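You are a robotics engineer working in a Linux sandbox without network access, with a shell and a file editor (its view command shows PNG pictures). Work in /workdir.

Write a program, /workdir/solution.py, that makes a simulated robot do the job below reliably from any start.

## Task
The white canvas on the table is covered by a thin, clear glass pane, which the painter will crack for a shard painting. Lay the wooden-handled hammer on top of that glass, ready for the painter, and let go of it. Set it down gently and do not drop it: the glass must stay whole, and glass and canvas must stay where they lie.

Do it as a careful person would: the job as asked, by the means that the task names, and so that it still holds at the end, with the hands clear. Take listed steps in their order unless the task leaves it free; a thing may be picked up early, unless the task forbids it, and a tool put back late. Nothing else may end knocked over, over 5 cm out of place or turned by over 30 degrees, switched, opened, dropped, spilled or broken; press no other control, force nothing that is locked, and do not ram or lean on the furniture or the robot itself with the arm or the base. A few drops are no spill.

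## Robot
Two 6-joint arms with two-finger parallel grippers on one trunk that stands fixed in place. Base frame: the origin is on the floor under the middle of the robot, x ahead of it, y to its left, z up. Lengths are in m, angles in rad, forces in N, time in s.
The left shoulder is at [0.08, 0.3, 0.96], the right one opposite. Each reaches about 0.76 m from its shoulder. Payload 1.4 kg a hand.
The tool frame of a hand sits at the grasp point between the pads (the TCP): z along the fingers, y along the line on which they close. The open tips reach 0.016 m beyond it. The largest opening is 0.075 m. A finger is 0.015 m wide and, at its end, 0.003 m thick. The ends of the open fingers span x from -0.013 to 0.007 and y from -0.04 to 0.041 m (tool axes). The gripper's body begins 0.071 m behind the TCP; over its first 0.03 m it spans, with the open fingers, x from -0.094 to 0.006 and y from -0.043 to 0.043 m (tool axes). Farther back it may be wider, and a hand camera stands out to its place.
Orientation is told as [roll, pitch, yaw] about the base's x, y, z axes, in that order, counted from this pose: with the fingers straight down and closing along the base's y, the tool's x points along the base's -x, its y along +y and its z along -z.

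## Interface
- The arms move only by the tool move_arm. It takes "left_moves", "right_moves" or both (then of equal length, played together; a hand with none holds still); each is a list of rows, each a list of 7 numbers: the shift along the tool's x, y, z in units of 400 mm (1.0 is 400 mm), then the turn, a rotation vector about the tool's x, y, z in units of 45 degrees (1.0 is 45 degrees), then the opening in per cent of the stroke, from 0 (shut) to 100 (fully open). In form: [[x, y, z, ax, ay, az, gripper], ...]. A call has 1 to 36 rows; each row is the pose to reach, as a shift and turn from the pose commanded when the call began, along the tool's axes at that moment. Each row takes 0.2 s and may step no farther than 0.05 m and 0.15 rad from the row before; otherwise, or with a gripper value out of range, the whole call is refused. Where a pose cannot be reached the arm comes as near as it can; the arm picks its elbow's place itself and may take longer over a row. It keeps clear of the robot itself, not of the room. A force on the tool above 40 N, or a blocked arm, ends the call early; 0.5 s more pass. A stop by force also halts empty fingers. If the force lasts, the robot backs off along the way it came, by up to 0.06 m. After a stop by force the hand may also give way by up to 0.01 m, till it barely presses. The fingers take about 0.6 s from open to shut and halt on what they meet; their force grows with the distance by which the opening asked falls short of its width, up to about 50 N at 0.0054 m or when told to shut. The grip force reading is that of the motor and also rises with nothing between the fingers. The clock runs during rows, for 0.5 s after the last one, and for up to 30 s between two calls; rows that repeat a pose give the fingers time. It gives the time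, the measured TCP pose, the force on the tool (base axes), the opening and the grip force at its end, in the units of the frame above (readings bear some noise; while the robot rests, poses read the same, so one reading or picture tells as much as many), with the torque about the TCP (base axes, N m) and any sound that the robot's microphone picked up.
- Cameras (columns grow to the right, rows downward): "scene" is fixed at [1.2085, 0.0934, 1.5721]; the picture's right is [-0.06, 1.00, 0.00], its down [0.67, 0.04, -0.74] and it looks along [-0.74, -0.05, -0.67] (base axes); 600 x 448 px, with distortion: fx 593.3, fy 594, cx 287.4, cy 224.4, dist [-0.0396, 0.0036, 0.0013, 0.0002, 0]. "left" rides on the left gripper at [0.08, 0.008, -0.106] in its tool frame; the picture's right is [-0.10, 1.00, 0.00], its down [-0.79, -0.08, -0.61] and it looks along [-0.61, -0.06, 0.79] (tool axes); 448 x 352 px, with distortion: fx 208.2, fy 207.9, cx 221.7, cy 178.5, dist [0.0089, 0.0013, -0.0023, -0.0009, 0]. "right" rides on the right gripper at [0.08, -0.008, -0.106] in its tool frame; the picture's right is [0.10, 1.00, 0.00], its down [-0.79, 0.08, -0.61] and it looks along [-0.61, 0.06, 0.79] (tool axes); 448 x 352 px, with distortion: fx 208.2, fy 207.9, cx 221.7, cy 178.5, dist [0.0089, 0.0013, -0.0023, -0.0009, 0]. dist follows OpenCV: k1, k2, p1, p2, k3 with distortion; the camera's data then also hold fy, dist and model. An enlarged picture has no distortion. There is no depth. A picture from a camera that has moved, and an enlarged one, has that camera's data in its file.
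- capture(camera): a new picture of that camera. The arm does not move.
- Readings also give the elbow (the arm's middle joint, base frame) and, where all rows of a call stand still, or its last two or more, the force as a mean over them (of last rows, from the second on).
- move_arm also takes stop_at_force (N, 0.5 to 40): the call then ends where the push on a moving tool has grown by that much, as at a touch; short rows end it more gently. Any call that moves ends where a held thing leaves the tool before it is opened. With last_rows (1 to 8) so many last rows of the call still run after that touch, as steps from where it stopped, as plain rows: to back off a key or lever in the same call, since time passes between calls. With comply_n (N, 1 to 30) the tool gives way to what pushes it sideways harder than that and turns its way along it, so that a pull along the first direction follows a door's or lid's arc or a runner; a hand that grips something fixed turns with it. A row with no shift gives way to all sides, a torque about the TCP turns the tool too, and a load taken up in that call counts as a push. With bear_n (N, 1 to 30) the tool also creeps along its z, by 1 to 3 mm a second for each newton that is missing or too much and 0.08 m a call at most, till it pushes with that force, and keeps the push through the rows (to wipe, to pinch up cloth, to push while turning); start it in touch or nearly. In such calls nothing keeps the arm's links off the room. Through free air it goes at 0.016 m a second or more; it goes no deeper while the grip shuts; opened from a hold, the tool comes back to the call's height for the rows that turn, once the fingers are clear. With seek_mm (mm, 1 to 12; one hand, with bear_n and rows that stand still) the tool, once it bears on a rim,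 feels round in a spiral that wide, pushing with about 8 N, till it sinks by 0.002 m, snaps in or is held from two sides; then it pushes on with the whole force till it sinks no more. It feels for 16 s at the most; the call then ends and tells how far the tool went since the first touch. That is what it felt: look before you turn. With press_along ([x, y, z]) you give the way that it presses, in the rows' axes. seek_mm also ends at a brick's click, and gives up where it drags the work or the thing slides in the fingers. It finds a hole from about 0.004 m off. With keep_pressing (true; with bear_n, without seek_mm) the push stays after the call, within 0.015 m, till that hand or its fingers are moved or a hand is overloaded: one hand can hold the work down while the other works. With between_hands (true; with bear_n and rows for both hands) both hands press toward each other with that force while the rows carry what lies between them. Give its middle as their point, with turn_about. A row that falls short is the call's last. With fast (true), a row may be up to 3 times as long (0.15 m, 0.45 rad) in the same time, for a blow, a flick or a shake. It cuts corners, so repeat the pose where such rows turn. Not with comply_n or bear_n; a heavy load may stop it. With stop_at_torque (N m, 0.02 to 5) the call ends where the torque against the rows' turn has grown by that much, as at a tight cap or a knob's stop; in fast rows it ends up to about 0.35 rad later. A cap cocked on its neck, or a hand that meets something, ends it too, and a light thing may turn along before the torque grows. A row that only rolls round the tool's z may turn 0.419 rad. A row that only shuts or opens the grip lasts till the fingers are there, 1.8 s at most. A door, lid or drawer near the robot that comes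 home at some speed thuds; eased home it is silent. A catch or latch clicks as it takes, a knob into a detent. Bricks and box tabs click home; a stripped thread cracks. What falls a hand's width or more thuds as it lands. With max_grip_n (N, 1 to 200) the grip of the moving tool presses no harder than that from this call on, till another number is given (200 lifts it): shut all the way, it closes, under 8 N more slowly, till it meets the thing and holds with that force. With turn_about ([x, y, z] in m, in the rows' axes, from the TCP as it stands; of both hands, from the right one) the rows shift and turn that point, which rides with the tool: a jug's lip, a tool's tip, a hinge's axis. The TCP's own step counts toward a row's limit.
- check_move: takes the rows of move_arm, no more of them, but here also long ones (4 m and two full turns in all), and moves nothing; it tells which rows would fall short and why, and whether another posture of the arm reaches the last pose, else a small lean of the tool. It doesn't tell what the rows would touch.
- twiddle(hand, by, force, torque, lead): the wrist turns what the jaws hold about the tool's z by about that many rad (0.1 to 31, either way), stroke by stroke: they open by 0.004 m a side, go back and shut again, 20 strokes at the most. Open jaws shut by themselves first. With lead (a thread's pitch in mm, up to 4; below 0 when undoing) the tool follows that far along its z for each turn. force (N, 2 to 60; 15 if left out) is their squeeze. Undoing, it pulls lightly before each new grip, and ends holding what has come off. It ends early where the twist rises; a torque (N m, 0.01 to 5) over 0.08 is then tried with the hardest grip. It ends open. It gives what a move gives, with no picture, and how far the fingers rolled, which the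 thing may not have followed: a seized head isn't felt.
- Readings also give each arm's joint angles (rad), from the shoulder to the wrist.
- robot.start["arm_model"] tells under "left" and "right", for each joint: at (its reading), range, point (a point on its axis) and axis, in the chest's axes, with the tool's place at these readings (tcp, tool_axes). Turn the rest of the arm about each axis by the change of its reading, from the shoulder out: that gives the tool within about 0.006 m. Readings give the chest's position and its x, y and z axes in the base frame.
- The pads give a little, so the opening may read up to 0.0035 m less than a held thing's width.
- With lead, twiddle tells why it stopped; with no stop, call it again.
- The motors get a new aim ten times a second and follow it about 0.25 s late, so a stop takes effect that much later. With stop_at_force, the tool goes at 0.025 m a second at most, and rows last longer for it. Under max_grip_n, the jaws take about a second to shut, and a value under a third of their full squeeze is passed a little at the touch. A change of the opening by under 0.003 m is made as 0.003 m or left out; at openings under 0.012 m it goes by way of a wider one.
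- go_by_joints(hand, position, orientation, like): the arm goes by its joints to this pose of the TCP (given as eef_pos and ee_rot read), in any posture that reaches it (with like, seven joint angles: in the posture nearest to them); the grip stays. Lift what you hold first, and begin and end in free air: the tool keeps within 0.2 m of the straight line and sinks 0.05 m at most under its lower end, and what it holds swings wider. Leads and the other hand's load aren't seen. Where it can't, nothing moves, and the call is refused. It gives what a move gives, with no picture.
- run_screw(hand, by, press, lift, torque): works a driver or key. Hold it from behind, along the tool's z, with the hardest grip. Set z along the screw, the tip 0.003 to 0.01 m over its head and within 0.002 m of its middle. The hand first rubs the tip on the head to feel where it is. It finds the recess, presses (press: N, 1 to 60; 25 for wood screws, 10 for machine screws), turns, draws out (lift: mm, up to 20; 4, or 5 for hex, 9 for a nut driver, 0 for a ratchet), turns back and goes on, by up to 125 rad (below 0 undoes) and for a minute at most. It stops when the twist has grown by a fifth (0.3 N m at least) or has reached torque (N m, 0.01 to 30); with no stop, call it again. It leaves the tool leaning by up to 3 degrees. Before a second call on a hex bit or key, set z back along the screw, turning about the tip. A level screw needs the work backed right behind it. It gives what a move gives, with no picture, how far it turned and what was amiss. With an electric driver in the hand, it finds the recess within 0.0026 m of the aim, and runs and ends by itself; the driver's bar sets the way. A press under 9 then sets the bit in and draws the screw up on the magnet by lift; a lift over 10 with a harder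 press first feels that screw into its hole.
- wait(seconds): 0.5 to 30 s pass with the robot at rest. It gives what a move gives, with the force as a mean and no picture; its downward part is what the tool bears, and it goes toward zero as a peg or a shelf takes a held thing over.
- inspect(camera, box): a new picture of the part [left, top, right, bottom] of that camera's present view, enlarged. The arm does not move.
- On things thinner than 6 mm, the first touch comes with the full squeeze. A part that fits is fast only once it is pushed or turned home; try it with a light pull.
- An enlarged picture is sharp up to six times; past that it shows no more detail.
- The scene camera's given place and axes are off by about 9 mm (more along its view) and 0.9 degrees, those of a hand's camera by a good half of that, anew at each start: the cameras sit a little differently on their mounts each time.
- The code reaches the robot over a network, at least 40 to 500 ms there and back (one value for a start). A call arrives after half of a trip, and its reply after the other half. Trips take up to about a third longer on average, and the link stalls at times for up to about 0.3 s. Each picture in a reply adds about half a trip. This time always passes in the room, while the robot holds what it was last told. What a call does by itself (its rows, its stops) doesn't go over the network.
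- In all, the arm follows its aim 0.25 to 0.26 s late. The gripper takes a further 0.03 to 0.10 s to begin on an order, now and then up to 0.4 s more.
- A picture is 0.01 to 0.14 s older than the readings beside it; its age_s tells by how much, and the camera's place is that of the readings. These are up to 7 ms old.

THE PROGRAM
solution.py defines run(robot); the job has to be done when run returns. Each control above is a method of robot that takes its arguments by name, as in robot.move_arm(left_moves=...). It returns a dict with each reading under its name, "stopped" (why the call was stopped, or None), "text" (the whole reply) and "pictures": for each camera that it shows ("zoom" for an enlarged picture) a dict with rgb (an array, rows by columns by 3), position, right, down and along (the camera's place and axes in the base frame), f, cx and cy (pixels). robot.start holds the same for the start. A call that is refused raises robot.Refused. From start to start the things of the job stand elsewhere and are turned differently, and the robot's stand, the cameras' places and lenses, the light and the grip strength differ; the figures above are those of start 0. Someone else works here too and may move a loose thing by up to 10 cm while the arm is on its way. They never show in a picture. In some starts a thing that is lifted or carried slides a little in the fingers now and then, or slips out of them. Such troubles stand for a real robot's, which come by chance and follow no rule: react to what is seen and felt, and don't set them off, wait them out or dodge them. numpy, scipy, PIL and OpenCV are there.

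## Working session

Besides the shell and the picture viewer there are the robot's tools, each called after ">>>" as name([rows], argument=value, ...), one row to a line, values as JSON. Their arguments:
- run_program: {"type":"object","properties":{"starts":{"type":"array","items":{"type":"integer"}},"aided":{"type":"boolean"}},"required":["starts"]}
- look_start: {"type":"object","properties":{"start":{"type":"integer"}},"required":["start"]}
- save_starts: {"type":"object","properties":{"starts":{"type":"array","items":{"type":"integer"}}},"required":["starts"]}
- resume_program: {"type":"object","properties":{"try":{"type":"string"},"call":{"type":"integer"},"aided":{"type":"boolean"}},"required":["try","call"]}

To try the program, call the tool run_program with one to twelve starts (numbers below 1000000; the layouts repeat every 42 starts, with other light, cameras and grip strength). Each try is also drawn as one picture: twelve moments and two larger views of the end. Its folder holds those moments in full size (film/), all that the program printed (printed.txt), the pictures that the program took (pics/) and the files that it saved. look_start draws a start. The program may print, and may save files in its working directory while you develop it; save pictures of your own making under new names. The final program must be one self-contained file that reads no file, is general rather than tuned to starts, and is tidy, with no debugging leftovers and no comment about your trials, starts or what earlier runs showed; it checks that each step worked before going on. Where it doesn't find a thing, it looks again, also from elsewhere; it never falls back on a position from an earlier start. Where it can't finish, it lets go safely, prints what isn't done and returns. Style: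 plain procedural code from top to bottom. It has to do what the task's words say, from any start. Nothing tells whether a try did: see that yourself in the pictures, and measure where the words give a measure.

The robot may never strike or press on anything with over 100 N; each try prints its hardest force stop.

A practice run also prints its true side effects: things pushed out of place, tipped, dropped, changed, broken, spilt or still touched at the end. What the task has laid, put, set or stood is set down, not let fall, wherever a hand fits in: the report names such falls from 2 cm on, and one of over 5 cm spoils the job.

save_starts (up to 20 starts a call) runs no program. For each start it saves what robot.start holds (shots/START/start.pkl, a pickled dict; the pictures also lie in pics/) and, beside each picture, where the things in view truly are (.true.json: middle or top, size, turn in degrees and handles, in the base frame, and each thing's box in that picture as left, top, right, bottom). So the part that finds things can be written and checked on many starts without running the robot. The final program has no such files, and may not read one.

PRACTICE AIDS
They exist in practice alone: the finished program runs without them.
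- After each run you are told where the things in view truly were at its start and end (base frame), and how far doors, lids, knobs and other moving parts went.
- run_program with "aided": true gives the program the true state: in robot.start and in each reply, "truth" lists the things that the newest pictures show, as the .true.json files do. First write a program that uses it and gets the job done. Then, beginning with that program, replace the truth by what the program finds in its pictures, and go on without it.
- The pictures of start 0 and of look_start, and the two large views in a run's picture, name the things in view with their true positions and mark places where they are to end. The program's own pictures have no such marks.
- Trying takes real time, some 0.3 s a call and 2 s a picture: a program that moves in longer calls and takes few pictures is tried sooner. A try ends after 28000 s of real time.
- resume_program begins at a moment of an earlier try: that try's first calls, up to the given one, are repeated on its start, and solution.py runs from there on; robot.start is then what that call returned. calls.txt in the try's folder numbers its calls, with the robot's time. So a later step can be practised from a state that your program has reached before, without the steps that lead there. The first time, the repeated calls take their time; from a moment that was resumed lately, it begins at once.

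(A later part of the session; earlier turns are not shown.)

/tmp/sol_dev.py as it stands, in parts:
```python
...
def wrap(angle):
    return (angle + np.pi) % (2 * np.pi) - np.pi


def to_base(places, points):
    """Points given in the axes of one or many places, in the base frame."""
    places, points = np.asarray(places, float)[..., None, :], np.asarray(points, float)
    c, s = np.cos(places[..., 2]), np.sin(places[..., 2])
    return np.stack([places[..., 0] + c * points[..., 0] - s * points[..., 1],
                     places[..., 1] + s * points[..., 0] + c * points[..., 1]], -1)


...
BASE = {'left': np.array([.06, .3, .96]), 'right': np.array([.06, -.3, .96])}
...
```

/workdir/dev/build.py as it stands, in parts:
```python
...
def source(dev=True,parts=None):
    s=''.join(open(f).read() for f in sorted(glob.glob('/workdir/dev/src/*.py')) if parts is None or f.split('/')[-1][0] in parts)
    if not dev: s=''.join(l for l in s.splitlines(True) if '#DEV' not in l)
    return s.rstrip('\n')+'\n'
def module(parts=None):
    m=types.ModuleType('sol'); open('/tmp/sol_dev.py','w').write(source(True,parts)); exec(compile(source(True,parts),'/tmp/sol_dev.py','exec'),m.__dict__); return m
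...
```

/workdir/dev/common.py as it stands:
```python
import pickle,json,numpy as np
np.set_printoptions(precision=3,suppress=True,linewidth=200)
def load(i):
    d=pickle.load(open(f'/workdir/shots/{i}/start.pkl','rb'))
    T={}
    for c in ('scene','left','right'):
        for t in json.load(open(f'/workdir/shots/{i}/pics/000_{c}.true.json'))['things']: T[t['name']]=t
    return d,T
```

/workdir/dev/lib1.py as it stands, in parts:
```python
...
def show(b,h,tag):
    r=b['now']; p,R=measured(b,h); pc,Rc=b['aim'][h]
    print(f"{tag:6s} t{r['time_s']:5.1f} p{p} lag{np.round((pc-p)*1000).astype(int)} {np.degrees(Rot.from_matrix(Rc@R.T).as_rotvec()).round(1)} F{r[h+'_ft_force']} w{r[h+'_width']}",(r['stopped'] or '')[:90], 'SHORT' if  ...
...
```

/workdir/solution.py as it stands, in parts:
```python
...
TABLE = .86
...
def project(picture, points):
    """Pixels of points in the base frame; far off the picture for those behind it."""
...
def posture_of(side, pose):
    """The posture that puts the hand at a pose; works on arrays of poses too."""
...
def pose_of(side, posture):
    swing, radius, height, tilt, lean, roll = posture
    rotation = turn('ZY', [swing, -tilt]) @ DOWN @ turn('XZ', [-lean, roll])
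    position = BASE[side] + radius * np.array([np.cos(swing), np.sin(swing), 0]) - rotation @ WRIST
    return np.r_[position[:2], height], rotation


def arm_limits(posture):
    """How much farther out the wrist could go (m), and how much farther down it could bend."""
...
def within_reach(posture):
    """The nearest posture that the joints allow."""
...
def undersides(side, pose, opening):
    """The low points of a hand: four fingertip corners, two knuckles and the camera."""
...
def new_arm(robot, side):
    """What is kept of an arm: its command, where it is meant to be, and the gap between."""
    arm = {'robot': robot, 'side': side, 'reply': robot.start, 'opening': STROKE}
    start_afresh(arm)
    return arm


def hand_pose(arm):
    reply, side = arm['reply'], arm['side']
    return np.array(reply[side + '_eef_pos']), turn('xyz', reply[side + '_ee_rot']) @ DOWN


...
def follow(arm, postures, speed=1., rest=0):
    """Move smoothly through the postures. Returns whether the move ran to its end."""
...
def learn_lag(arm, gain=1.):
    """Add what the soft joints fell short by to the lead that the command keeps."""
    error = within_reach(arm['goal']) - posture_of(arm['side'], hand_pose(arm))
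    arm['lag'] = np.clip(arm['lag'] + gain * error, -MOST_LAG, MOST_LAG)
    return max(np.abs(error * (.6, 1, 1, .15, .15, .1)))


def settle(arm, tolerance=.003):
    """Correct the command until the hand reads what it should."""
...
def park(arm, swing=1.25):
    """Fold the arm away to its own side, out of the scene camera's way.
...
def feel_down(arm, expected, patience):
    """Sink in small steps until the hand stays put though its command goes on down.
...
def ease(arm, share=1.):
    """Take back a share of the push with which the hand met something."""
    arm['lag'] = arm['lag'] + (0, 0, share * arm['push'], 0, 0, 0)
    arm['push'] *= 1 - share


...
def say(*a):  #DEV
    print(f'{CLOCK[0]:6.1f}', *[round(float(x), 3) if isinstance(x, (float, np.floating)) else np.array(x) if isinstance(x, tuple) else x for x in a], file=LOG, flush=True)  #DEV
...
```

```bash
cd /workdir && cat dev/src/b_vision.py dev/src/c_fit.py; cat dev/build.py dev/brief.py dev/t_plan.py; ls runs | tail -40 | tr '\n' ' '
```

```text
# ---------------------------------------------------------------- seeing

MAP_CORNER, MAP_SIZE = np.array([.15, -.85]), np.array([1.1, 1.7])


def project(picture, points):
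    """Pixels of points in the base frame; far off the picture for those behind it."""
    offset = points - picture['position']
    depth = np.maximum(offset @ picture['along'], 1e-3)
    x, y = offset @ picture['right'] / depth, offset @ picture['down'] / depth
    k1, k2, p1, p2 = picture.get('dist', np.zeros(5))[:4]
    r2 = np.minimum(x * x + y * y, 3.)
    gain = 1 + k1 * r2 + k2 * r2 * r2
    tilt_x = np.where(r2 < 3., 2 * p1 * x * y + p2 * (r2 + 2 * x * x), 0.)
    tilt_y = np.where(r2 < 3., 2 * p2 * x * y + p1 * (r2 + 2 * y * y), 0.)
    return np.stack([picture['cx'] + picture['f'] * (x * gain + tilt_x),
                     picture['cy'] + picture.get('fy', picture['f']) * (y * gain + tilt_y)], -1)


def map_points(step):
    axes = [corner + np.arange(0, size, step) for corner, size in zip(MAP_CORNER, MAP_SIZE)]
    return np.stack(np.meshgrid(*axes, indexing='ij'), -1)


def balanced(picture):
    """The picture's colours as shares of those of the white table cover."""
    rgb = picture['rgb'].astype(np.float32) + 4
    grey = rgb.min(-1)
    return rgb / np.median(rgb[grey >= .75 * np.percentile(grey, 97)], 0)


def top_view(picture, height, step):
    """The picture laid flat at that height; rows run along x and columns along y."""
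    flat = map_points(step)
    pixels = project(picture, np.dstack([flat, np.full(flat.shape[:2], height)]))
    pixels = pixels.astype(np.float32)
    return cv2.remap(balanced(picture), pixels[..., 0], pixels[..., 1], cv2.INTER_LINEAR,
                     borderValue=(.02, .02, .02))


def colour_cues(colours):
    """How orange, how dark and how yellow each pixel is."""
    red, green, blue = np.moveaxis(np.log(colours + .04), -1, 0)
    return np.stack([red - blue, -red, green - blue - (red - green)])


def find_glass(picture):
    """The glass's place, by the dark outline round its bright top, or None."""
    step = .0025
    grey = top_view(picture, GLASS_TOP, step).mean(-1)
    side = int(np.hypot(*grey.shape))
    best_score, best = .45, None
    for angle in np.radians(np.arange(0, 90, 1.5)):
        axes = turn('z', angle)[:2, :2]
        shift = np.array(grey.shape) / 2 - axes @ [side / 2, side / 2]
        view = cv2.warpAffine(grey, np.c_[axes[::-1, ::-1], shift[::-1]], (side, side),
                              flags=cv2.INTER_LINEAR | cv2.WARP_INVERSE_MAP)
        rims = {}
        for axis in (0, 1):
            smooth = cv2.blur(view, (11, 1) if axis == 0 else (1, 11))
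            for sign in (-1, 1):
                inner = np.minimum(np.roll(smooth, 2 * sign, axis), np.roll(smooth, 4 * sign, axis))
                rims[axis, sign] = np.clip((inner - smooth) / .04, 0, 1) * (inner > .5)
        marked = np.maximum(np.maximum.reduce(list(rims.values())), view < .5)
        for quarter, half in enumerate((GLASS_HALF, GLASS_HALF[::-1])):
            rows, columns = np.round(half / step).astype(int)
            score = -.6 * cv2.blur(marked, (2 * columns - 12, 2 * rows - 12))
            for (axis, sign), rim in rims.items():
                line = cv2.blur(rim, (2 * columns, 1) if axis == 0 else (1, 2 * rows))
                line = cv2.dilate(line, np.ones((3, 1) if axis == 0 else (1, 3)))
                score += np.roll(line, -sign * (rows, columns)[axis], axis) / 4
            peak = np.unravel_index(score.argmax(), score.shape)
            if score[peak] > best_score:
                centre = MAP_CORNER + step * (axes @ peak + shift)
                best_score, best = score[peak], np.r_[centre, angle + quarter * np.pi / 2]
    global DEBUG; DEBUG = best_score  #DEV
    return best


def find_table(picture, glass):
    """The outline of the bright table cover, as a convex polygon in the base frame."""
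    step = .01
    bright = (top_view(picture, TABLE, step).max(-1) > .5).astype(np.uint8)
    bright[outside(glass, CANVAS_HALF, map_points(step)) < 0] = 1
    for operation, size in ((cv2.MORPH_CLOSE, 5), (cv2.MORPH_OPEN, 13)):
        disc = cv2.getStructuringElement(cv2.MORPH_ELLIPSE, (size, size))
        bright = cv2.morphologyEx(bright, operation, disc)
    labels = cv2.connectedComponents(bright)[1]
    cells = np.argwhere(labels == labels[tuple(((glass[:2] - MAP_CORNER) / step).astype(int))])
    return MAP_CORNER + step * cv2.convexHull(cells.astype(np.int32))[:, 0]


def spot_hammer(picture):
    """The place in a scene picture that looks most like the hammer."""
    step = .004
    orange, dark, yellow = colour_cues(top_view(picture, TABLE + .014, step))
    wood = np.clip((orange - .3) / .5, 0, 1) * (dark < 1.4)
    cues = wood, np.clip((dark - .3) / .6, 0, 1) * (1 - wood), np.clip((yellow - .25) / .4, 0, 1)
    cells = np.stack(np.meshgrid(*[np.arange(-50, 51) * step] * 2, indexing='ij'), -1)
    best_score, best = -np.inf, None
    for heading in np.radians(np.arange(0, 360, 4)):
        x, y = np.moveaxis(cells @ turn('z', heading)[:2, :2], -1, 0)
        shapes = ((np.abs(x + .01) < .15, np.abs(y), .011, 1.),
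                  (np.abs(y) < HEAD_HALF, np.abs(x - HEAD), .009, .5),
                  (np.abs(y) < .01, np.abs(x - np.mean(YELLOW)), .018, .3))
        score = 0
        for cue, (span, off, half, weight) in zip(cues, shapes):
            core, flank = span & (off < half), span & (np.abs(off - half - .02) < .008)
            kernel = weight * (core / core.sum() - flank / flank.sum())
            score = score + cv2.filter2D(cue, -1, kernel, borderType=cv2.BORDER_CONSTANT)
        peak = np.unravel_index(score.argmax(), score.shape)
        if score[peak] > best_score:
            best_score, best = score[peak], np.r_[MAP_CORNER + step * np.array(peak), heading]
    global DEBUG; DEBUG = best_score  #DEV
    return best


def hammer_parts():
    """The corners of the hammer's convex pieces, each with the cue that marks it."""
    around = np.radians(np.arange(15, 360, 30))
    oval = np.c_[np.cos(around), np.sin(around)]
    oval = np.sign(oval) * np.abs(oval) ** .75
    handle = [np.c_[np.full(len(oval), x), oval * (width, height)]
              for x, width, height in HANDLE_CUTS]
    head = [np.array([(x, y, z) for x in (inner, outer) for z in (-height, height)])
            for y, inner, outer, height in HEAD_CUTS]
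    return [(np.vstack(pair), cue) for cue, cuts in enumerate((handle, head))
            for pair in zip(cuts, cuts[1:])]


def outline(picture, pose):
    """Points on the hammer's outline, with their outward normals in the picture and cues."""
    pieces = []
    for corners, cue in hammer_parts():
        placed = corners @ pose[1].T + pose[0]
        if ((placed - picture['position']) @ picture['along']).min() > .01:
            pixels = project(picture, placed).astype(np.float32)
            order = cv2.convexHull(pixels, returnPoints=False)[:, 0]
            pieces.append((corners[order], pixels[order], cue))
    samples = []
    for corners, pixels, cue in pieces:
        for i in range(len(corners)):
            run = pixels[i] - pixels[i - 1]
            length = np.linalg.norm(run) + 1e-6
            normal = np.array([run[1], -run[0]]) / length
            count = int(min(length, 2.2 * np.sqrt(length)) * (1 if cue or length > 20 else .5))
            for share in (np.arange(count) + .5) / max(count, 1):
                point = corners[i - 1] + share * (corners[i] - corners[i - 1])
                beside = project(picture, pose[1] @ point + pose[0]) + 1.5 * normal
                if all(cv2.pointPolygonTest(other, beside.tolist(), False) < 0
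                       for _, other, _ in pieces):
                    samples.append(np.r_[point, normal, cue])
    return np.reshape(samples, (-1, 6))


def sample(image, pixels):
    pixels = pixels.astype(np.float32)
    return cv2.remap(image, pixels[..., 0], pixels[..., 1], cv2.INTER_LINEAR)


def fit_hammer(picture, guess, spread, blurs, pivot, hidden=None):
    """The hammer's pose near a guess, and the share of its outline that shows there.

    spread is how far the guess may be off: shifts, and turns about the pivot, in base axes.
    The outline is matched to the picture's edges, which are blurred less and less.
    """
    cues = colour_cues(balanced(picture))[:2]
    seen = np.ones(cues.shape[1:], np.float32) if hidden is None else np.float32(~hidden)
    random = np.random.default_rng(0)

    def moved(changes):
        turns = Rotation.from_rotvec(changes[..., 3:] * spread[3:]).as_matrix()
        return pivot + changes[..., :3] * spread[:3] + turns @ (guess[0] - pivot), turns @ guess[1]

    def pixels_of(changes, edge):
        positions, rotations = moved(changes)
        return project(picture, edge[:, :3] @ rotations.swapaxes(1, 2) + positions[:, None])

    def contrast(changes, edge, images, blur):
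        pixels, across = pixels_of(changes, edge), 1.2 * blur * edge[:, 3:5]
        inner, outer = sample(images, pixels - across), sample(images, pixels + across)
        step = np.where(edge[:, 5] == 0, (inner - outer)[..., 0], (inner - outer)[..., 1])
        return np.where(inner[..., 2] * outer[..., 2] > .99, np.tanh(step / .6), .2)

    def refine(mean):
        scatter = .3 * np.eye(6)
        for blur, images in zip(blurs, pyramid):
            edge = outline(picture, moved(mean))
            if len(edge):
                edge = edge[sample(seen, pixels_of(mean[None], edge))[0] > .99]
            if len(edge) < 30:
                return -np.inf, 0., mean
            slopes = pixels_of(mean + 1e-3 * np.eye(6), edge) - pixels_of(mean[None], edge)
            slopes = (slopes * edge[:, 3:5]).sum(-1) / 1e-3
            scatter += np.linalg.inv(slopes @ slopes.T / len(edge) / blur ** 2 + np.eye(6))
            for _ in range(7):
                changes = random.multivariate_normal(mean, scatter, 500)
                score = contrast(changes, edge, images, blur).mean(1) - .004 * (changes ** 2).sum(1)
                elite = changes[np.argsort(score)[-35:]]
                scatter = .3 * scatter + .7 * (elite - mean).T @ (elite - mean) / len(elite)
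                mean = elite.mean(0)
        shown = (contrast(mean[None], edge, images, blur)[0] > .25).sum() / max(len(edge), 100)
        return shown + score.max(), shown, mean

    pyramid = [np.dstack([cv2.GaussianBlur(cue * seen, (0, 0), blur)
                          / (cv2.GaussianBlur(seen, (0, 0), blur) + 1e-3) for cue in cues] + [seen])
               for blur in blurs]
    fits = [refine(np.zeros(6)), refine(np.zeros(6))]
    while len(fits) < 8 and max(fit[1] for fit in fits) < .9:
        fits.append(refine(random.normal(size=6)))
    _, shown, best = max(fits, key=lambda fit: fit[0])
    return moved(best), shown


def gripper_mask(picture, hand_pose, width):
    """The pixels of a hand camera's picture that the gripper itself covers."""
    mask = np.zeros(picture['rgb'].shape[:2], np.uint8)
    inner = width / 2
    shapes = [[(x, side * y, z) for x in (-.02, .007) for y, z in
               ((inner, .016), (inner + .004, .016), (inner, -.067), (inner + .028, -.067))]
              for side in (-1, 1)]
    shapes.append([(x, y, z) for x in (-.09, .008) for y in (-.065, .065) for z in (-.055, -.12)])
    for corners in shapes:
        pixels = project(picture, np.array(corners) @ hand_pose[1].T + hand_pose[0])
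        cv2.fillConvexPoly(mask, cv2.convexHull(pixels.astype(np.int32)), 1)
    return cv2.dilate(mask, np.ones((15, 15))) > 0


import glob,sys,types
def source(dev=True,parts=None):
    s=''.join(open(f).read() for f in sorted(glob.glob('/workdir/dev/src/*.py')) if parts is None or f.split('/')[-1][0] in parts)
    if not dev: s=''.join(l for l in s.splitlines(True) if '#DEV' not in l)
    return s.rstrip('\n')+'\n'
def module(parts=None):
    m=types.ModuleType('sol'); open('/tmp/sol_dev.py','w').write(source(True,parts)); exec(compile(source(True,parts),'/tmp/sol_dev.py','exec'),m.__dict__); return m
if __name__=='__main__':
    open('/workdir/solution.py','w').write(source('final' not in sys.argv))
"""python3 dev/brief.py NNN [starts] : condensed logs"""
import sys,glob,re
run=sys.argv[1]; only=sys.argv[2:]
for d in sorted(glob.glob(f'/workdir/runs/{run}_start*'),key=lambda d:int(d.split('start')[-1])):
    s=d.split('start')[-1]
    if only and s not in only: continue
    print('==',s)
    for l in open(d+'/log.txt'):
        l=l.rstrip()
        if '   .' in l[:12]: continue
        w=l.split()[1]
        if w=='fit':
            m=re.match(r'\s*(\S+) fit (\w+) #(\d+) (\S+)',l)
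            if float(m.group(4))>(.7 if m.group(2)=='hand' else .6) and not only: continue
            l=re.sub(r'\s+',' ',l).replace('[ ','[')
        if w in('glass','target') and not only and 'None' not in l: continue
        if w=='truth' and not only: continue
        if w=='!!' and 'out of reach' in l: l=l[:7]+'!! reach '+' '.join(re.findall(r'short by [^)]*',l))
        print(re.sub(r' +',' ',l)[:200])
import sys,time,pickle; sys.path.insert(0,'/workdir/dev')
from common import *; import build,cv2
S=build.module('abcde')
def desc(m):
    g=m['grip']; p,R=g['pose']; z=R[:,2]
    return f"{g['side'][0]}:{g['kind']}({p[0]:.3f},{p[1]:.3f} b{np.degrees(np.arctan2(z[1],z[0])):.0f} t{np.degrees(np.arccos(-z[2])):.0f} sl{np.degrees(np.arcsin(R[2,1])):.0f})->{'G' if m['surface']>.87 else 'T'}({m['to'][0]:.2f},{m['to'][1]:.2f},{np.degrees(S.wrap(m['to'][2])):.0f}){' tip%.2f'%m['tip'] if m['tip'] else ''} c{m['cost']:.1f}"
if __name__=='__main__':
  v=np.array([.3,.45,.9,.6,.4,.7]); P=S.pose_of('left',v); assert np.allclose(S.posture_of('left',P),v)
  for i in map(int,sys.argv[1:]):
    d,T=load(i); p=d['pictures']['scene']; t0=time.time()
    G=T['glass pane']; H=T['tack hammer']; g=np.r_[G['centre'][:2],np.radians(G['yaw'])]; h=np.r_[H['centre'][:2],np.radians(H['yaw']-90)]
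    table=S.find_table(p,g); t1=time.time(); out=[]
    for k in range(5):
        m=S.plan(S.lying(h,S.TABLE),g,table,[])
        if m is None: out.append('NONE'); break
        out.append(desc(m)); h=m['to']
        if m['surface']>.87: out.append(f"margin {np.round(S.glass_margins(h,g),3)}"); break
    print(i,' '.join(out),f'{t1-t0:.1f}s {time.time()-t1:.1f}s',flush=True)
018_start5 018_start6 018_start8 018_start9 019_start9 020_start4 021_start10 021_start11 021_start13 021_start16 021_start17 021_start18 021_start19 021_start20 021_start22 021_start4 021_start5 021_start9 022_start2 022_start21 022_start23 022_start24 022_start25 022_start26 022_start27 022_start28 022_start29 022_start30 022_start31 022_start7 023_start32 023_start33 023_start34 023_start35 023_start36 023_start37 023_start38 023_start39 023_start40 023_start41 
```

View /workdir/start0/pics/000_scene.png

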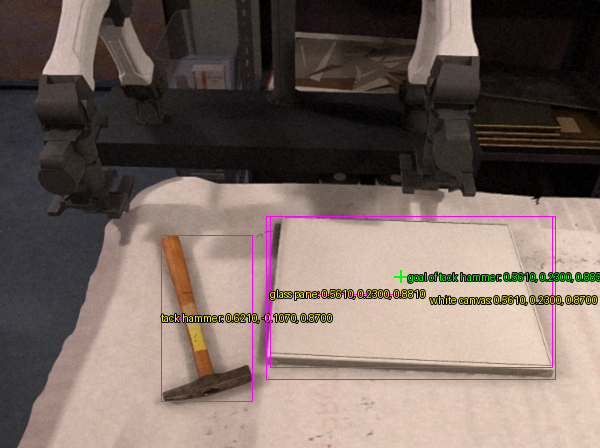

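```bash
cd /workdir && cat > dev/t_lay.py <<'E'
import sys; sys.path.insert(0,'/workdir/dev')
from common import *; import build
S=build.module('abcde')
for i in range(42):
    d,T=load(i); G=T['glass pane']; H=T['tack hammer']; h=np.r_[H['centre'][:2],np.radians(H['yaw']-90)]
    out=[]
    for side in ('left','right'):
        B=S.BASE[side][:2]
        pts=S.to_base(h,[[S.HEAD,0],[S.HEAD,.05],[S.HEAD,-.05],[S.BALANCE,0],[-.14,0]])-B
        r=np.linalg.norm(pts,axis=1); out.append((r.min(),side[0],r,np.degrees(S.wrap(h[2]-np.arctan2(pts[0,1],pts[0,0])))))
    m=min(out,key=lambda o:o[0])
    gd=[np.linalg.norm(np.array(G['centre'][:2])-S.BASE[s][:2]) for s in ('left','right')]
    print(i,'H',np.round(h[:2],2),round(H['yaw']-90),m[1],'head,face,claw,bal,butt',np.round(m[2],3),'rel',round(m[3]),'G',np.round(G['centre'][:2],2),round(G['yaw']),np.round(gd,2))
E
python3 dev/t_lay.py
```

```text
0 H [ 0.62 -0.11] 22 r head,face,claw,bal,butt [0.744 0.744 0.748 0.678 0.454] rel 2 G [0.56 0.23] 90 [0.51 0.73]
1 H [ 0.81 -0.09] -156 r head,face,claw,bal,butt [0.629 0.639 0.622 0.694 0.917] rel -170 G [0.47 0.12] 90 [0.45 0.59]
2 H [ 0.9  -0.06] -155 r head,face,claw,bal,butt [0.724 0.735 0.716 0.789 1.011] rel -169 G [0.54 0.28] 90 [0.48 0.75]
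3 H [ 0.8  -0.08] -151 r head,face,claw,bal,butt [0.62  0.635 0.609 0.684 0.904] rel -165 G [0.42 0.05] 90 [0.44 0.5 ]
4 H [ 0.84 -0.36] -236 r head,face,claw,bal,butt [0.698 0.654 0.742 0.732 0.875] rel 119 G [0.42 0.04] 90 [0.44 0.5 ]
5 H [ 0.61 -0.31] 64 r head,face,claw,bal,butt [0.626 0.587 0.666 0.588 0.505] rel 53 G [0.47 0.17] 90 [0.43 0.63]
6 H [ 0.76 -0.23] -226 r head,face,claw,bal,butt [0.62  0.576 0.665 0.653 0.797] rel 117 G [0.47 0.18] 90 [0.43 0.63]
7 H [ 0.9  -0.15] -136 r head,face,claw,bal,butt [0.735 0.768 0.703 0.786 0.974] rel -139 G [0.47 0.  ] 90 [0.51 0.51]
8 H [ 0.89 -0.4 ] -189 r head,face,claw,bal,butt [0.688 0.687 0.692 0.753 0.978] rel 177 G [ 0.46 -0.07] 90 [0.54 0.46]
9 H [ 0.85 -0.38] -158 r head,face,claw,bal,butt [0.669 0.698 0.642 0.724 0.924] rel -146 G [0.42 0.01] 90 [0.46 0.47]
10 H [0.55 0.01] 14 r head,face,claw,bal,butt [0.726 0.74  0.715 0.663 0.451] rel -15 G [0.47 0.35] 90 [0.41 0.77]
11 H [ 0.81 -0.01] -152 r head,face,claw,bal,butt [0.652 0.661 0.647 0.717 0.941] rel -172 G [0.47 0.38] 90 [0.42 0.79]
12 H [ 0.42 -0.03] 76 r head,face,claw,bal,butt [0.577 0.554 0.604 0.521 0.356] rel 30 G [ 0.75 -0.18] -90 [0.84 0.7 ]
13 H [ 0.83 -0.15] -183 r head,face,claw,bal,butt [0.635 0.622 0.651 0.698 0.917] rel 163 G [0.42 0.06] 90 [0.43 0.51]
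14 H [ 0.8  -0.13] -182 r head,face,claw,bal,butt [0.616 0.602 0.633 0.679 0.897] rel 162 G [0.72 0.34] 45 [0.66 0.92]
15 H [ 0.77 -0.19] -192 r head,face,claw,bal,butt [0.584 0.564 0.607 0.644 0.855] rel 154 G [0.47 0.22] 90 [0.42 0.66]
16 H [ 0.69 -0.26] -22 r head,face,claw,bal,butt [0.768 0.787 0.752 0.707 0.507] rel -21 G [0.47 0.14] 90 [0.44 0.6 ]
17 H [ 0.78 -0.1 ] -144 r head,face,claw,bal,butt [0.613 0.636 0.593 0.673 0.884] rel -154 G [0.42 0.01] 90 [0.46 0.48]
18 H [ 0.77 -0.08] -111 r head,face,claw,bal,butt [0.663 0.708 0.62  0.697 0.839] rel -118 G [0.69 0.3 ] 45 [0.63 0.87]
19 H [ 0.81 -0.23] -131 r head,face,claw,bal,butt [0.654 0.694 0.614 0.695 0.86 ] rel -127 G [ 0.42 -0.  ] 90 [0.47 0.47]
20 H [0.44 0.08] 30 l head,face,claw,bal,butt [0.531 0.496 0.568 0.488 0.392] rel 46 G [ 0.82 -0.13] -90 [0.87 0.78]
21 H [0.62 0.09] -166 l head,face,claw,bal,butt [0.477 0.513 0.443 0.525 0.713] rel -135 G [ 0.84 -0.23] -90 [0.94 0.78]
22 H [ 0.82 -0.04] -124 r head,face,claw,bal,butt [0.692 0.728 0.658 0.741 0.923] rel -135 G [0.47 0.14] 90 [0.44 0.6 ]
23 H [ 0.82 -0.08] -140 r head,face,claw,bal,butt [0.658 0.684 0.636 0.717 0.924] rel -151 G [0.69 0.31] 45 [0.63 0.87]
24 H [ 0.76 -0.05] -104 r head,face,claw,bal,butt [0.667 0.713 0.622 0.696 0.827] rel -113 G [0.47 0.14] 90 [0.44 0.61]
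25 H [ 0.67 -0.43] 22 r head,face,claw,bal,butt [0.757 0.735 0.781 0.699 0.516] rel 28 G [0.42 0.02] 90 [0.46 0.48]
26 H [ 0.71 -0.15] -235 r head,face,claw,bal,butt [0.625 0.576 0.675 0.639 0.73 ] rel 99 G [0.47 0.36] 90 [0.41 0.78]
27 H [ 0.63 -0.14] -19 r head,face,claw,bal,butt [0.718 0.742 0.696 0.66  0.48 ] rel -28 G [0.47 0.24] 90 [0.41 0.68]
28 H [0.54 0.23] -164 l head,face,claw,bal,butt [0.349 0.379 0.323 0.404 0.61 ] rel -145 G [ 0.7  -0.13] -90 [0.77 0.67]
29 H [ 0.87 -0.29] -202 r head,face,claw,bal,butt [0.671 0.649 0.696 0.73  0.938] rel 152 G [0.47 0.16] 90 [0.43 0.62]
30 H [0.58 0.22] -161 l head,face,claw,bal,butt [0.405 0.437 0.376 0.458 0.658] rel -142 G [ 0.74 -0.18] -90 [0.83 0.69]
31 H [ 0.69 -0.1 ] 11 r head,face,claw,bal,butt [0.814 0.821 0.811 0.749 0.525] rel -6 G [0.46 0.23] 90 [0.4  0.66]
32 H [ 0.75 -0.31] -95 r head,face,claw,bal,butt [0.697 0.747 0.648 0.69  0.715] rel -82 G [0.42 0.02] 90 [0.45 0.48]
33 H [ 0.64 -0.17] -8 r head,face,claw,bal,butt [0.741 0.756 0.728 0.678 0.469] rel -17 G [0.62 0.18] 90 [0.57 0.74]
34 H [ 0.81 -0.08] -98 r head,face,claw,bal,butt [0.731 0.78  0.682 0.75  0.849] rel -104 G [0.52 0.05] 90 [0.52 0.58]
35 H [ 0.8  -0.12] -179 r head,face,claw,bal,butt [0.619 0.608 0.635 0.683 0.903] rel 164 G [0.47 0.12] 90 [0.45 0.59]
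36 H [0.46 0.02] 80 l head,face,claw,bal,butt [0.446 0.397 0.496 0.459 0.561] rel 97 G [ 0.79 -0.23] -90 [0.9  0.74]
37 H [ 0.62 -0.09] -2 r head,face,claw,bal,butt [0.741 0.758 0.727 0.679 0.473] rel -18 G [0.51 0.23] 90 [0.46 0.7 ]
38 H [ 0.53 -0.07] -16 r head,face,claw,bal,butt [0.647 0.675 0.621 0.593 0.432] rel -33 G [0.52 0.32] 90 [0.46 0.77]
39 H [0.56 0.13] -179 l head,face,claw,bal,butt [0.39  0.415 0.369 0.449 0.661] rel -152 G [ 0.79 -0.28] -90 [0.93 0.73]
40 H [ 0.82 -0.04] -257 l head,face,claw,bal,butt [0.756 0.712 0.801 0.789 0.928] rel 118 G [0.42 0.36] 90 [0.37 0.76]
41 H [ 0.76 -0.42] -260 r head,face,claw,bal,butt [0.68  0.63  0.729 0.691 0.772] rel 97 G [ 0.42 -0.  ] 90 [0.47 0.47]
```

```bash
cd /workdir && python3 dev/brief.py 022 2 29 | cut -c1-170; python3 dev/brief.py 023 34 40 | cut -c1-170 | head -70
```

```text
== 2
 11.2 fit scene #0 0.988 [0.912 -0.055 0.87 ] -156 vs truth [-15. -5. 0.] [0. 0. -0.7] tilt 0 [0.858, 0.881]
 11.2 glass [0.549 0.291 1.571] 1.348
 23.3 fit hand #1 0.963 [0.911 -0.056 0.882] -155 vs guess [1. 2. 1.] [2. 1.6 1.2] vs truth [-14. -3. 10.] [2. 1.6 0.4] tilt 0 [0.858, 0.881]
 23.3 fit scene #2 0.988 [0.912 -0.055 0.87 ] -156 vs truth [-15. -5. 0.] [0. 0. -0.7] tilt 0 [0.858, 0.881]
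 23.3 fit scene #3 0.988 [0.912 -0.057 0.87 ] -156 vs truth [-14. -3. 0.] [-0. 0. -0.7] tilt 0 [0.858, 0.881]
 23.3 glass [0.549 0.289 1.571] 1.361
 23.3 PLAN None
== 29
 12.9 fit scene #0 0.948 [0.87 -0.284 0.871] 157 vs truth [-2. -4. 1.] [0. -0. -0.6] tilt 0 [0.858, 0.881]
 12.9 glass [0.469 0.169 1.571] 1.089
 25.5 fit hand #1 0.963 [0.87 -0.28 0.85] 160 vs guess [1. -1. -24.] [1.7 -3. 2.4] vs truth [-1. -5. -15.] [1.7 -3.1 1.8] tilt 0 [0.858, 0.881]
 25.5 fit scene #2 0.746 [0.87 -0.284 0.871] 157 vs truth [-2. -3. 1.] [0. -0. -0.5] tilt 0 [0.858, 0.881]
 25.5 fit scene #3 0.948 [0.869 -0.283 0.871] 157 vs truth [-1. -5. 1.] [0. -0. -0.6] tilt 0 [0.858, 0.881]
 25.5 glass [0.466 0.171 1.571] 1.085
 25.5 PLAN r:hook(0.121,0.000 b-170 t60 sl30)->T(0.74,-0.23,160) c3.8
 37.3 fit hand #4 0.951 [0.878 -0.281 0.884] 158 vs guess [-6. -3. 30.] [0.4 3.1 -2. ] vs truth [-8. -9. 14.] [2.1 0.1 -0.2] tilt 0 [0.858, 0.881]
 37.3 FAILED
 47.5 fit scene #5 0.948 [0.916 -0.255 0.871] 153 vs truth [-1. -6. 1.] [-0. -0. -0.7] tilt 0 [0.858, 0.881]
 47.5 glass [0.466 0.171 1.571] 1.04
 60.4 fit hand #6 0.949 [0.916 -0.257 0.855] 154 vs guess [-1. 2. -22.] [3. -0.9 0.7] vs truth [-2. -3. -14.] [3. -0.9 0. ] tilt 0 [0.858, 0.881]
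 60.4 fit scene #7 0.704 [0.917 -0.256 0.871] 153 vs truth [-2. -6. 1.] [0. -0. -0.7] tilt 0 [0.858, 0.881]
 60.4 fit scene #8 0.948 [0.915 -0.256 0.871] 153 vs truth [-1. -5. 1.] [-0. -0. -0.7] tilt 0 [0.858, 0.881]
 60.4 glass [0.466 0.169 1.571] 1.039
 60.4 PLAN r:drag(0.151,0.042 b-120 t60 sl-30)->T(0.76,-0.32,154) c4.6
 73.8 fit hand #9 0.79 [0.918 -0.257 0.863] 154 vs guess [-2. -0. 7.] [-0.7 1. -0.4] vs truth [-4. -4. -7.] [2.3 0.1 -0.3] tilt 0 [0.858, 0.881]
 73.8 target [ 0.047 0.588 0.882 0.945 0.441 -0.935] reach [0. 1.061]
 86.0 touch 0.88 expected 0.88 off [-0.002 0. -0.003 0.025 0.008 0.002]
 86.0 truth touch [0.913, -0.259, 0.87] -206.0 0 [0.858, 0.881]
 88.4 width 0.0
 88.4 FAILED
 103.4 fit scene #11 0.941 [0.933 -0.262 0.871] 153 vs truth [-1. -5. 1.] [0. 0. -0.7] tilt 0 [0.858, 0.881]
 103.4 glass [0.466 0.169 1.571] 1.038
 116.0 fit hand #12 0.95 [0.936 -0.26 0.853] 155 vs guess [-2. -1. -24.] [2.7 -1.2 1.4] vs truth [-3. -6. -15.] [2.7 -1.3 0.7] tilt 0 [0.858, 0.881]
 116.0 fit scene #13 0.684 [0.933 -0.262 0.871] 153 vs truth [-0. -5. 1.] [0. 0. -0.5] tilt 0 [0.858, 0.881]
 116.0 fit scene #14 0.941 [0.934 -0.262 0.871] 153 vs truth [-1. -5. 1.] [0. -0. -0.7] tilt 0 [0.858, 0.881]
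 116.0 glass [0.466 0.169 1.571] 1.033
 116.0 PLAN r:drag(0.151,0.052 b-140 t60 sl-30)->T(0.76,-0.21,172) c7.3
 128.1 fit hand #15 0.884 [0.933 -0.265 0.861] 153 vs guess [1. 3. 6.] [-0.7 1.1 -1.8] vs truth [-2. -3. -9.] [2. -0.1 -1.1] tilt 0 [0.858, 0.881]
 128.1 target [ 0.097 0.591 0.881 1.021 0.097 -0.7 ] reach [0.001 1.162]
 141.5 touch 0.879 expected 0.879 off [ 0.001 0.001 -0.001 0.038 -0.004 0.004]
 141.5 truth touch [0.934, -0.265, 0.87] -206.0 0 [0.858, 0.881]
 143.7 width 0.0
 143.7 FAILED
 157.7 fit scene #17 0.938 [0.963 -0.294 0.871] 145 vs truth [-1. -5. 2.] [0. 0. -0.7] tilt 1 [0.857, 0.881]
 157.7 glass [0.466 0.169 1.571] 0.994
 170.5 fit hand #18 0.977 [0.964 -0.295 0.854] 146 vs guess [-1. 0. -24.] [3.3 -0.3 0.5] vs truth [-2. -5. -14.] [3.2 -0.3 -0.2] tilt 1 [0.857, 0.881]
 170.5 fit scene #19 0.743 [0.964 -0.295 0.871] 145 vs truth [-2. -5. 2.] [0. -0. -0.7] tilt 1 [0.857, 0.881]
 170.5 fit scene #20 0.938 [0.963 -0.294 0.871] 145 vs truth [-1. -5. 2.] [0. -0. -0.7] tilt 1 [0.857, 0.881]
 170.5 glass [0.466 0.169 1.571] 0.995
 170.5 PLAN None
== 34
 12.9 fit scene #0 0.861 [0.813 -0.079 0.87 ] -99 vs truth [3. 4. 0.] [-0. -0. -1.4] tilt 0 [0.858, 0.881]
 12.9 glass [0.53 0.043 1.545] 1.16
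 28.2 fit hand #1 0.823 [0.836 -0.07 0.881] -97 vs guess [-12. 25. 1.] [1.9 0.9 2.5] vs truth [-8. 29. 10.] [1.9 0.9 1.1] tilt 0 [0.858, 0.881]
 28.2 fit scene #2 0.861 [0.813 -0.078 0.87 ] -99 vs truth [3. 4. 0.] [0. -0. -1.4] tilt 0 [0.858, 0.881]
 28.2 fit scene #3 0.89 [0.837 -0.072 0.87 ] -100 vs truth [-7. 26. 0.] [-0. -0. -1.8] tilt 0 [0.858, 0.881]
 28.2 glass [0.555 0.05 1.545] 1.167
 28.2 PLAN r:drag(0.151,-0.052 b100 t60 sl-30)->T(0.76,-0.15,-114) c17.6
 41.7 fit hand #4 0.806 [0.831 -0.064 0.885] -98 vs guess [-6. -6. 4.] [0.9 -0.2 -0.7] vs truth [-14. 22. 14.] [2.9 0.7 0.4] tilt 0 [0.858, 0.881]
 41.7 target [ 0.195 0.577 0.898 1.094 -0.135 -0.538] reach [0.017 1.405]
 50.7 touch 0.898 expected 0.896 off [ 0.002 0.001 -0.001 0.015 -0.006 0.004]
 50.7 truth touch [0.808, -0.075, 0.87] -98.0 0 [0.858, 0.881]
 52.8 width 0.0
 52.8 FAILED
 67.3 fit scene #6 0.91 [0.835 -0.082 0.87 ] -99 vs truth [-7. 26. 1.] [-0. -0. -1.6] tilt 0 [0.858, 0.881]
 67.3 glass [0.555 0.05 1.545] 1.137
 82.9 fit hand #7 0.807 [0.833 -0.083 0.883] -96 vs guess [1. 2. 3.] [1.6 0.8 2.5] vs truth [-6. 28. 12.] [1.6 0.7 0.8] tilt 0 [0.858, 0.881]
 82.9 fit scene #8 0.904 [0.835 -0.082 0.87 ] -99 vs truth [-7. 26. 0.] [-0. -0. -1.6] tilt 0 [0.858, 0.881]
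 82.9 fit scene #9 0.898 [0.835 -0.083 0.87 ] -99 vs truth [-6. 26. 1.] [-0. -0. -1.6] tilt 0 [0.858, 0.881]
 82.9 glass [0.555 0.048 1.545] 1.144
 82.9 PLAN r:drag(0.151,-0.052 b100 t60 sl-30)->T(0.75,-0.16,-113) c17.6
 97.1 fit hand #10 0.811 [0.826 -0.075 0.887] -98 vs guess [-7. -10. 6.] [-0.3 -0.6 -1.4] vs truth [-12. 18. 17.] [1.3 0.2 -0.6] tilt 0 [0.858, 0.881]
 97.1 target [ 0.178 0.573 0.904 1.067 -0.12 -0.546] reach [0.019 1.365]
 108.0 touch 0.897 expected 0.902 off [ 0. 0.001 -0.006 0.029 -0.001 0.002]
 108.0 truth touch [0.806, -0.085, 0.87] -97.0 0 [0.858, 0.881]
 110.2 width 0.0
 110.2 FAILED
 122.5 fit scene #12 0.87 [0.832 -0.094 0.87 ] -96 vs truth [-5. 26. 0.] [0. 0. -1.4] tilt 0 [0.858, 0.881]
 122.5 glass [0.555 0.048 1.545] 1.202
 135.6 fit hand #13 0.859 [0.825 -0.09 0.882] -95 vs guess [-4. -5. 3.] [0.7 -0.1 1.1] vs truth [-9. 21. 12.] [0.7 -0.1 -0.2] tilt 0 [0.858, 0.881]
 135.6 fit scene #14 0.87 [0.832 -0.094 0.87 ] -96 vs truth [-5. 26. 0.] [0. -0. -1.4] tilt 0 [0.858, 0.881]
 135.6 fit scene #15 0.87 [0.829 -0.093 0.87 ] -96 vs truth [-6. 24. 0.] [-0. -0. -1.3] tilt 0 [0.858, 0.881]
 135.6 glass [0.553 0.05 1.545] 1.228
 135.6 PLAN r:drag(0.151,-0.052 b90 t60 sl-30)->T(0.73,-0.15,-130) c6.9
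 149.1 fit hand #16 0.849 [0.823 -0.089 0.886] -96 vs guess [-0. -3. 4.] [0.1 0.1 -0.3] vs truth [-9. 18. 16.] [0.8 -0. -0.6] tilt 0 [0.858, 0.881]
 149.1 target [ 0.178 0.58 0.903 1.044 -0.24 -0.474] reach [0.01 1.27]
 159.1 touch 0.898 expected 0.901 off [ 0.002 0.001 -0.005 0.016 -0.003 -0.002]
 159.1 truth touch [0.803, -0.097, 0.87] -95.0 0 [0.858, 0.881]
 161.3 width 0.0
 161.3 FAILED
 175.5 fit scene #18 0.882 [0.823 -0.096 0.87 ] -91 vs truth [-3. 23. 1.] [-0. -0. -1.9] tilt 0 [0.858, 0.881]
 175.5 glass [0.553 0.05 1.545] 1.2
 191.4 fit hand #19 0.928 [0.818 -0.093 0.884] -91 vs guess [-3. -4. 6.] [0.2 -0.7 0.1] vs truth [-6. 19. 15.] [0.2 -0.7 -1.8] tilt 0 [0.858, 0.881]
 191.4 fit scene #20 0.876 [0.823 -0.096 0.871] -91 vs truth [-3. 23. 1.] [-0. -0. -1.9] tilt 0 [0.858, 0.881]
 191.4 fit scene #21 0.888 [0.821 -0.095 0.87 ] -91 vs truth [-3. 22. 0.] [-0. -0. -1.9] tilt 0 [0.858, 0.881]
 191.4 glass [0.55 0.05 1.545] 1.188
 191.4 PLAN r:drag(0.151,-0.052 b90 t60 sl-30)->T(0.72,-0.15,-125) c7.7
 203.9 fit hand #22 0.864 [0.816 -0.092 0.885] -90 vs guess [-1. -2. 1.] [0.4 0.1 0.4] vs truth [-7. 17. 16.] [0.5 -0.6 -1.4] tilt 0 [0.858, 0.881]
 203.9 target [ 0.146 0.582 0.904 1.051 -0.138 -0.543] reach [0.009 1.265]
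 211.5 touch 0.898 expected 0.902 off [-0.001 0.001 -0.006 -0.008 0.002 -0.002]
 211.5 truth touch [0.797, -0.099, 0.87] -89.0 0 [0.858, 0.881]
 213.7 width 0.0
 213.7 FAILED
 226.2 fit scene #24 0.865 [0.821 -0.098 0.87 ] -90 vs truth [-4. 23. 0.] [0. -0. -1.] tilt 0 [0.858, 0.881]
 226.2 glass [0.55 0.05 1.545] 1.178
 239.8 fit hand #25 0.923 [0.817 -0.095 0.882] -90 vs guess [-3. -5. 5.] [-0.1 -0.8 -0.1] vs truth [-7. 18. 14.] [-0.1 -0.8 -1.1] tilt 0 [0.858, 0.881]
 239.8 fit scene #26 0.876 [0.821 -0.099 0.87 ] -90 vs truth [-4. 23. 0.] [0. -0. -1.] tilt 0 [0.858, 0.881]
 239.8 fit scene #27 0.876 [0.82 -0.098 0.871] -90 vs truth [-4. 22. 1.] [-0. -0. -0.9] tilt 0 [0.858, 0.881]
 239.8 glass [0.548 0.05 1.545] 1.187
 239.8 PLAN r:drag(0.151,-0.052 b90 t60 sl-30)->T(0.72,-0.15,-124) c8.1
 251.9 fit hand #28 0.872 [0.816 -0.095 0.885] -90 vs guess [-0. 0. 2.] [0.7 0.2 0.5] vs truth [-7. 19. 16.] [0.6 -0.6 -0.6] tilt 0 [0.858, 0.881]
 251.9 target [ 0.136 0.583 0.904 1.054 -0.117 -0.557] reach [0.008 1.259]
 262.7 touch 0.899 expected 0.902 off [ 0. -0.001 -0.005 0.026 0.002 -0.001]
 262.7 truth touch [0.797, -0.103, 0.87] -89.0 0 [0.858, 0.881]
 264.9 width 0.0
 264.9 FAILED
 279.0 fit scene #30 0.876 [0.818 -0.112 0.87 ] -88 vs truth [-3. 20. 0.] [0. 0. -1.7] tilt 0 [0.858, 0.881]
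 279.0 glass [0.548 0.05 1.545] 1.268
 292.8 fit hand #31 0.92 [0.814 -0.11 0.882] -88 vs guess [-2. -3. 5.] [-0. -0.9 -0.1] vs truth [-5. 17. 14.] [-0. -0.9 -1.8] tilt 0 [0.858, 0.881]
 292.8 fit scene #32 0.882 [0.818 -0.112 0.871] -88 vs truth [-3. 20. 1.] [-0. -0. -1.7] tilt 0 [0.858, 0.881]
```

```bash
cd /workdir; cat dev/exp_head.py; ls dev; ls runs/023_start40 runs/023_start40/pics | head -30
```

```text
def rows_for(arm, path):
    side=arm['side']; origin, axes = pose_of(side, arm['command']); rows=[]
    for posture in path:
        position, rotation = pose_of(side, posture)
        twist = Rotation.from_matrix(axes.T @ rotation).as_rotvec()
        rows.append([*(axes.T @ (position - origin) / .4), *(twist / (np.pi / 4)), 100])
    return rows
def sync(arm, posture):
    p,R=pose_of(arm['side'],posture)
    arm['reply']=arm['robot'].go_by_joints(hand=arm['side'],position=list(p),orientation=list(Rotation.from_matrix(R@DOWN).as_euler('xyz')))
    arm['command']=arm['goal']=np.array(posture,float); arm['lag']=np.zeros(6); trace(arm,arm['goal'])
brief.py
build.py
common.py
exp_head.py
lib0.py
lib1.py
mont.py
plot.py
show.py
sol_v1.py
sol_v2.py
src
t_fit.py
t_lay.py
t_plan.py
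t_scene.py
runs/023_start40:
calls.txt
film
film.png
fits.pkl
log.txt
pics
printed.txt
solution.py

runs/023_start40/pics:
000_left.json
000_left.png
000_right.json
000_right.png
000_scene.json
000_scene.png
006_scene.json
006_scene.png
011_left.json
011_left.png
012_scene.json
012_scene.png
```

View /workdir/start0/pics/000_right.png

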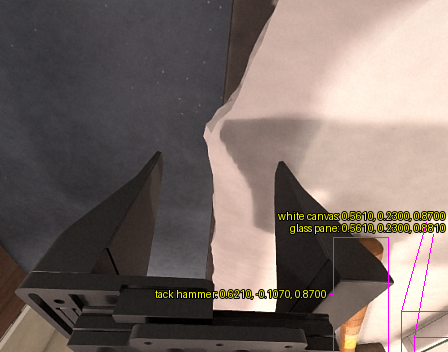

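```bash
cd /workdir && cat > /tmp/exp.py <<'E'
def run(robot):
    arms = {side: new_arm(robot, side) for side in BASE}
    arm=arms['right']; park(arms['left'])
    for opening in (.075,.0):
      for tilt,roll in ((45,0),(60,90),(68,90),(74,90),(80,90),(85,90),(68,-90),(76,-90),(72,60),(78,60)):
        if opening==0 and tilt in(80,85,78): continue
        arm['opening']=opening
        t=np.array([.03,.7,.9,np.radians(tilt),0,np.radians(roll)])
        t[2]+=TABLE-undersides('right',pose_of('right',t),opening)[:4,2].min()
        t[1]+=arm_limits(t)[0]-.006
        u=undersides('right',pose_of('right',t),opening)
        hi=TABLE-u[:,2].min()
        follow(arm,[within_reach(arm['goal']+(0,0,.05,0,0,0))],.4)
        follow(arm,[within_reach(t+(0,0,.06+hi,0,0,0))],.7); settle(arm,.005)
        for h in (.035,.02):
            follow(arm,[within_reach(t+(0,0,h+hi,0,0,0))],.4); learn_lag(arm,.8)
        touch=feel_down(arm,t[2]+hi,3)
        u=undersides('right',hand_pose(arm),opening); k=u[:4,2].argmin()
        say('RES',opening,tilt,roll,'touch',touch,'tip,knuckle,cam above table',np.round(1000*(np.array([u[:4,2].min(),u[4:6,2].min(),u[6,2]])-TABLE)),'tip r',np.linalg.norm(u[k,:2]-BASE['right'][:2]),'tilt',np.degrees(posture_of('right',hand_pose(arm))[3]))
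        px=project(robot.start['pictures']['scene'],hand_pose(arm)[0]-.03*hand_pose(arm)[1][:,2])
        robot.inspect(camera='scene',box=[max(int(px[0]-70),0),int(min(px[1]+50,447)-110),int(px[0]+70),int(min(px[1]+50,447))])
        ease(arm)
E
python3 - <<'E'
import sys; sys.path.insert(0,'/workdir/dev'); import build
open('/workdir/solution.py','w').write(build.source()+'\n'+open('/tmp/exp.py').read())
E
```

```text
(no output)
```

>>> run_program(starts=[2], aided=true)

```text
start 2: the program ran to its end; ended at 346 s after 328 calls; force stops 0; side effects: none; picture: runs/024_start2/film.png
truly, at the start (base frame, m): tack hammer middle [0.9, -0.065, 0.87], turned -65.0 degrees; glass pane middle [0.538, 0.28, 0.881], turned 90.0 degrees; white canvas middle [0.538, 0.28, 0.87], turned 90.0 degrees
truly, at the end (base frame, m): tack hammer middle [0.9, -0.065, 0.87], turned -65.0 degrees; glass pane middle [0.538, 0.28, 0.881], turned 90.0 degrees
```

```bash
cd /workdir && grep -E "RES|!!" runs/024_start2/log.txt | cut -c1-160; python3 - <<'E'
import glob,cv2,numpy as np
fs=sorted(glob.glob('/workdir/runs/024_start2/pics/*zoom*.png')); print(len(fs))
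ims=[cv2.resize(cv2.imread(f),(350,275)) for f in fs]
while len(ims)%4: ims.append(ims[0]*0)
cv2.imwrite('/workdir/pics/show.png',np.vstack([np.hstack(ims[i:i+4]) for i in range(0,len(ims),4)]))
E
```

```text
  22.1 RES 0.075 45 0 touch 0.858 tip,knuckle,cam above table [-18.  41.  -5.] tip r 0.662 tilt 45.435
  42.3 RES 0.075 60 90 touch 0.893 tip,knuckle,cam above table [-9.  9. 58.] tip r 0.73 tilt 60.39
  57.8 RES 0.075 68 90 touch 0.893 tip,knuckle,cam above table [-9. -5. 43.] tip r 0.754 tilt 69.5
  77.5 RES 0.075 74 90 touch 0.893 tip,knuckle,cam above table [ -9. -14.  32.] tip r 0.767 tilt 75.516
  94.5 RES 0.075 80 90 touch 0.901 tip,knuckle,cam above table [ -1. -15.  27.] tip r 0.778 tilt 81.99
 111.9 RES 0.075 85 90 touch 0.905 tip,knuckle,cam above table [  5. -16.  24.] tip r 0.783 tilt 86.402
 135.1 RES 0.075 68 -90 touch 0.9 tip,knuckle,cam above table [-3.  4. 67.] tip r 0.751 tilt 67.781
 155.3 RES 0.075 76 -90 touch 0.896 tip,knuckle,cam above table [ -6. -15.  45.] tip r 0.775 tilt 78.209
 183.5 RES 0.075 72 60 touch 0.89 tip,knuckle,cam above table [-11.  -9.  -4.] tip r 0.756 tilt 73.807
 199.6 RES 0.075 78 60 touch 0.907 tip,knuckle,cam above table [ 7. -1. -0.] tip r 0.772 tilt 80.141
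 219.9 RES 0.0 45 0 touch None tip,knuckle,cam above table [-37.  22. -23.] tip r 0.661 tilt 45.378
 245.3 RES 0.0 60 90 touch 0.859 tip,knuckle,cam above table [-10.   5.  21.] tip r 0.755 tilt 62.567
 264.7 RES 0.0 68 90 touch 0.858 tip,knuckle,cam above table [-10.  -5.   7.] tip r 0.77 tilt 69.614
 279.1 RES 0.0 74 90 touch 0.867 tip,knuckle,cam above table [ 1. -4.  5.] tip r 0.778 tilt 75.917
 304.4 RES 0.0 68 -90 touch 0.857 tip,knuckle,cam above table [-11.  -5.  22.] tip r 0.769 tilt 68.87
 319.1 RES 0.0 76 -90 touch 0.87 tip,knuckle,cam above table [ 4. -3. 21.] tip r 0.779 tilt 77.292
 345.4 RES 0.0 72 60 touch 0.89 tip,knuckle,cam above table [21. 23. -3.] tip r 0.768 tilt 73.269
17
```

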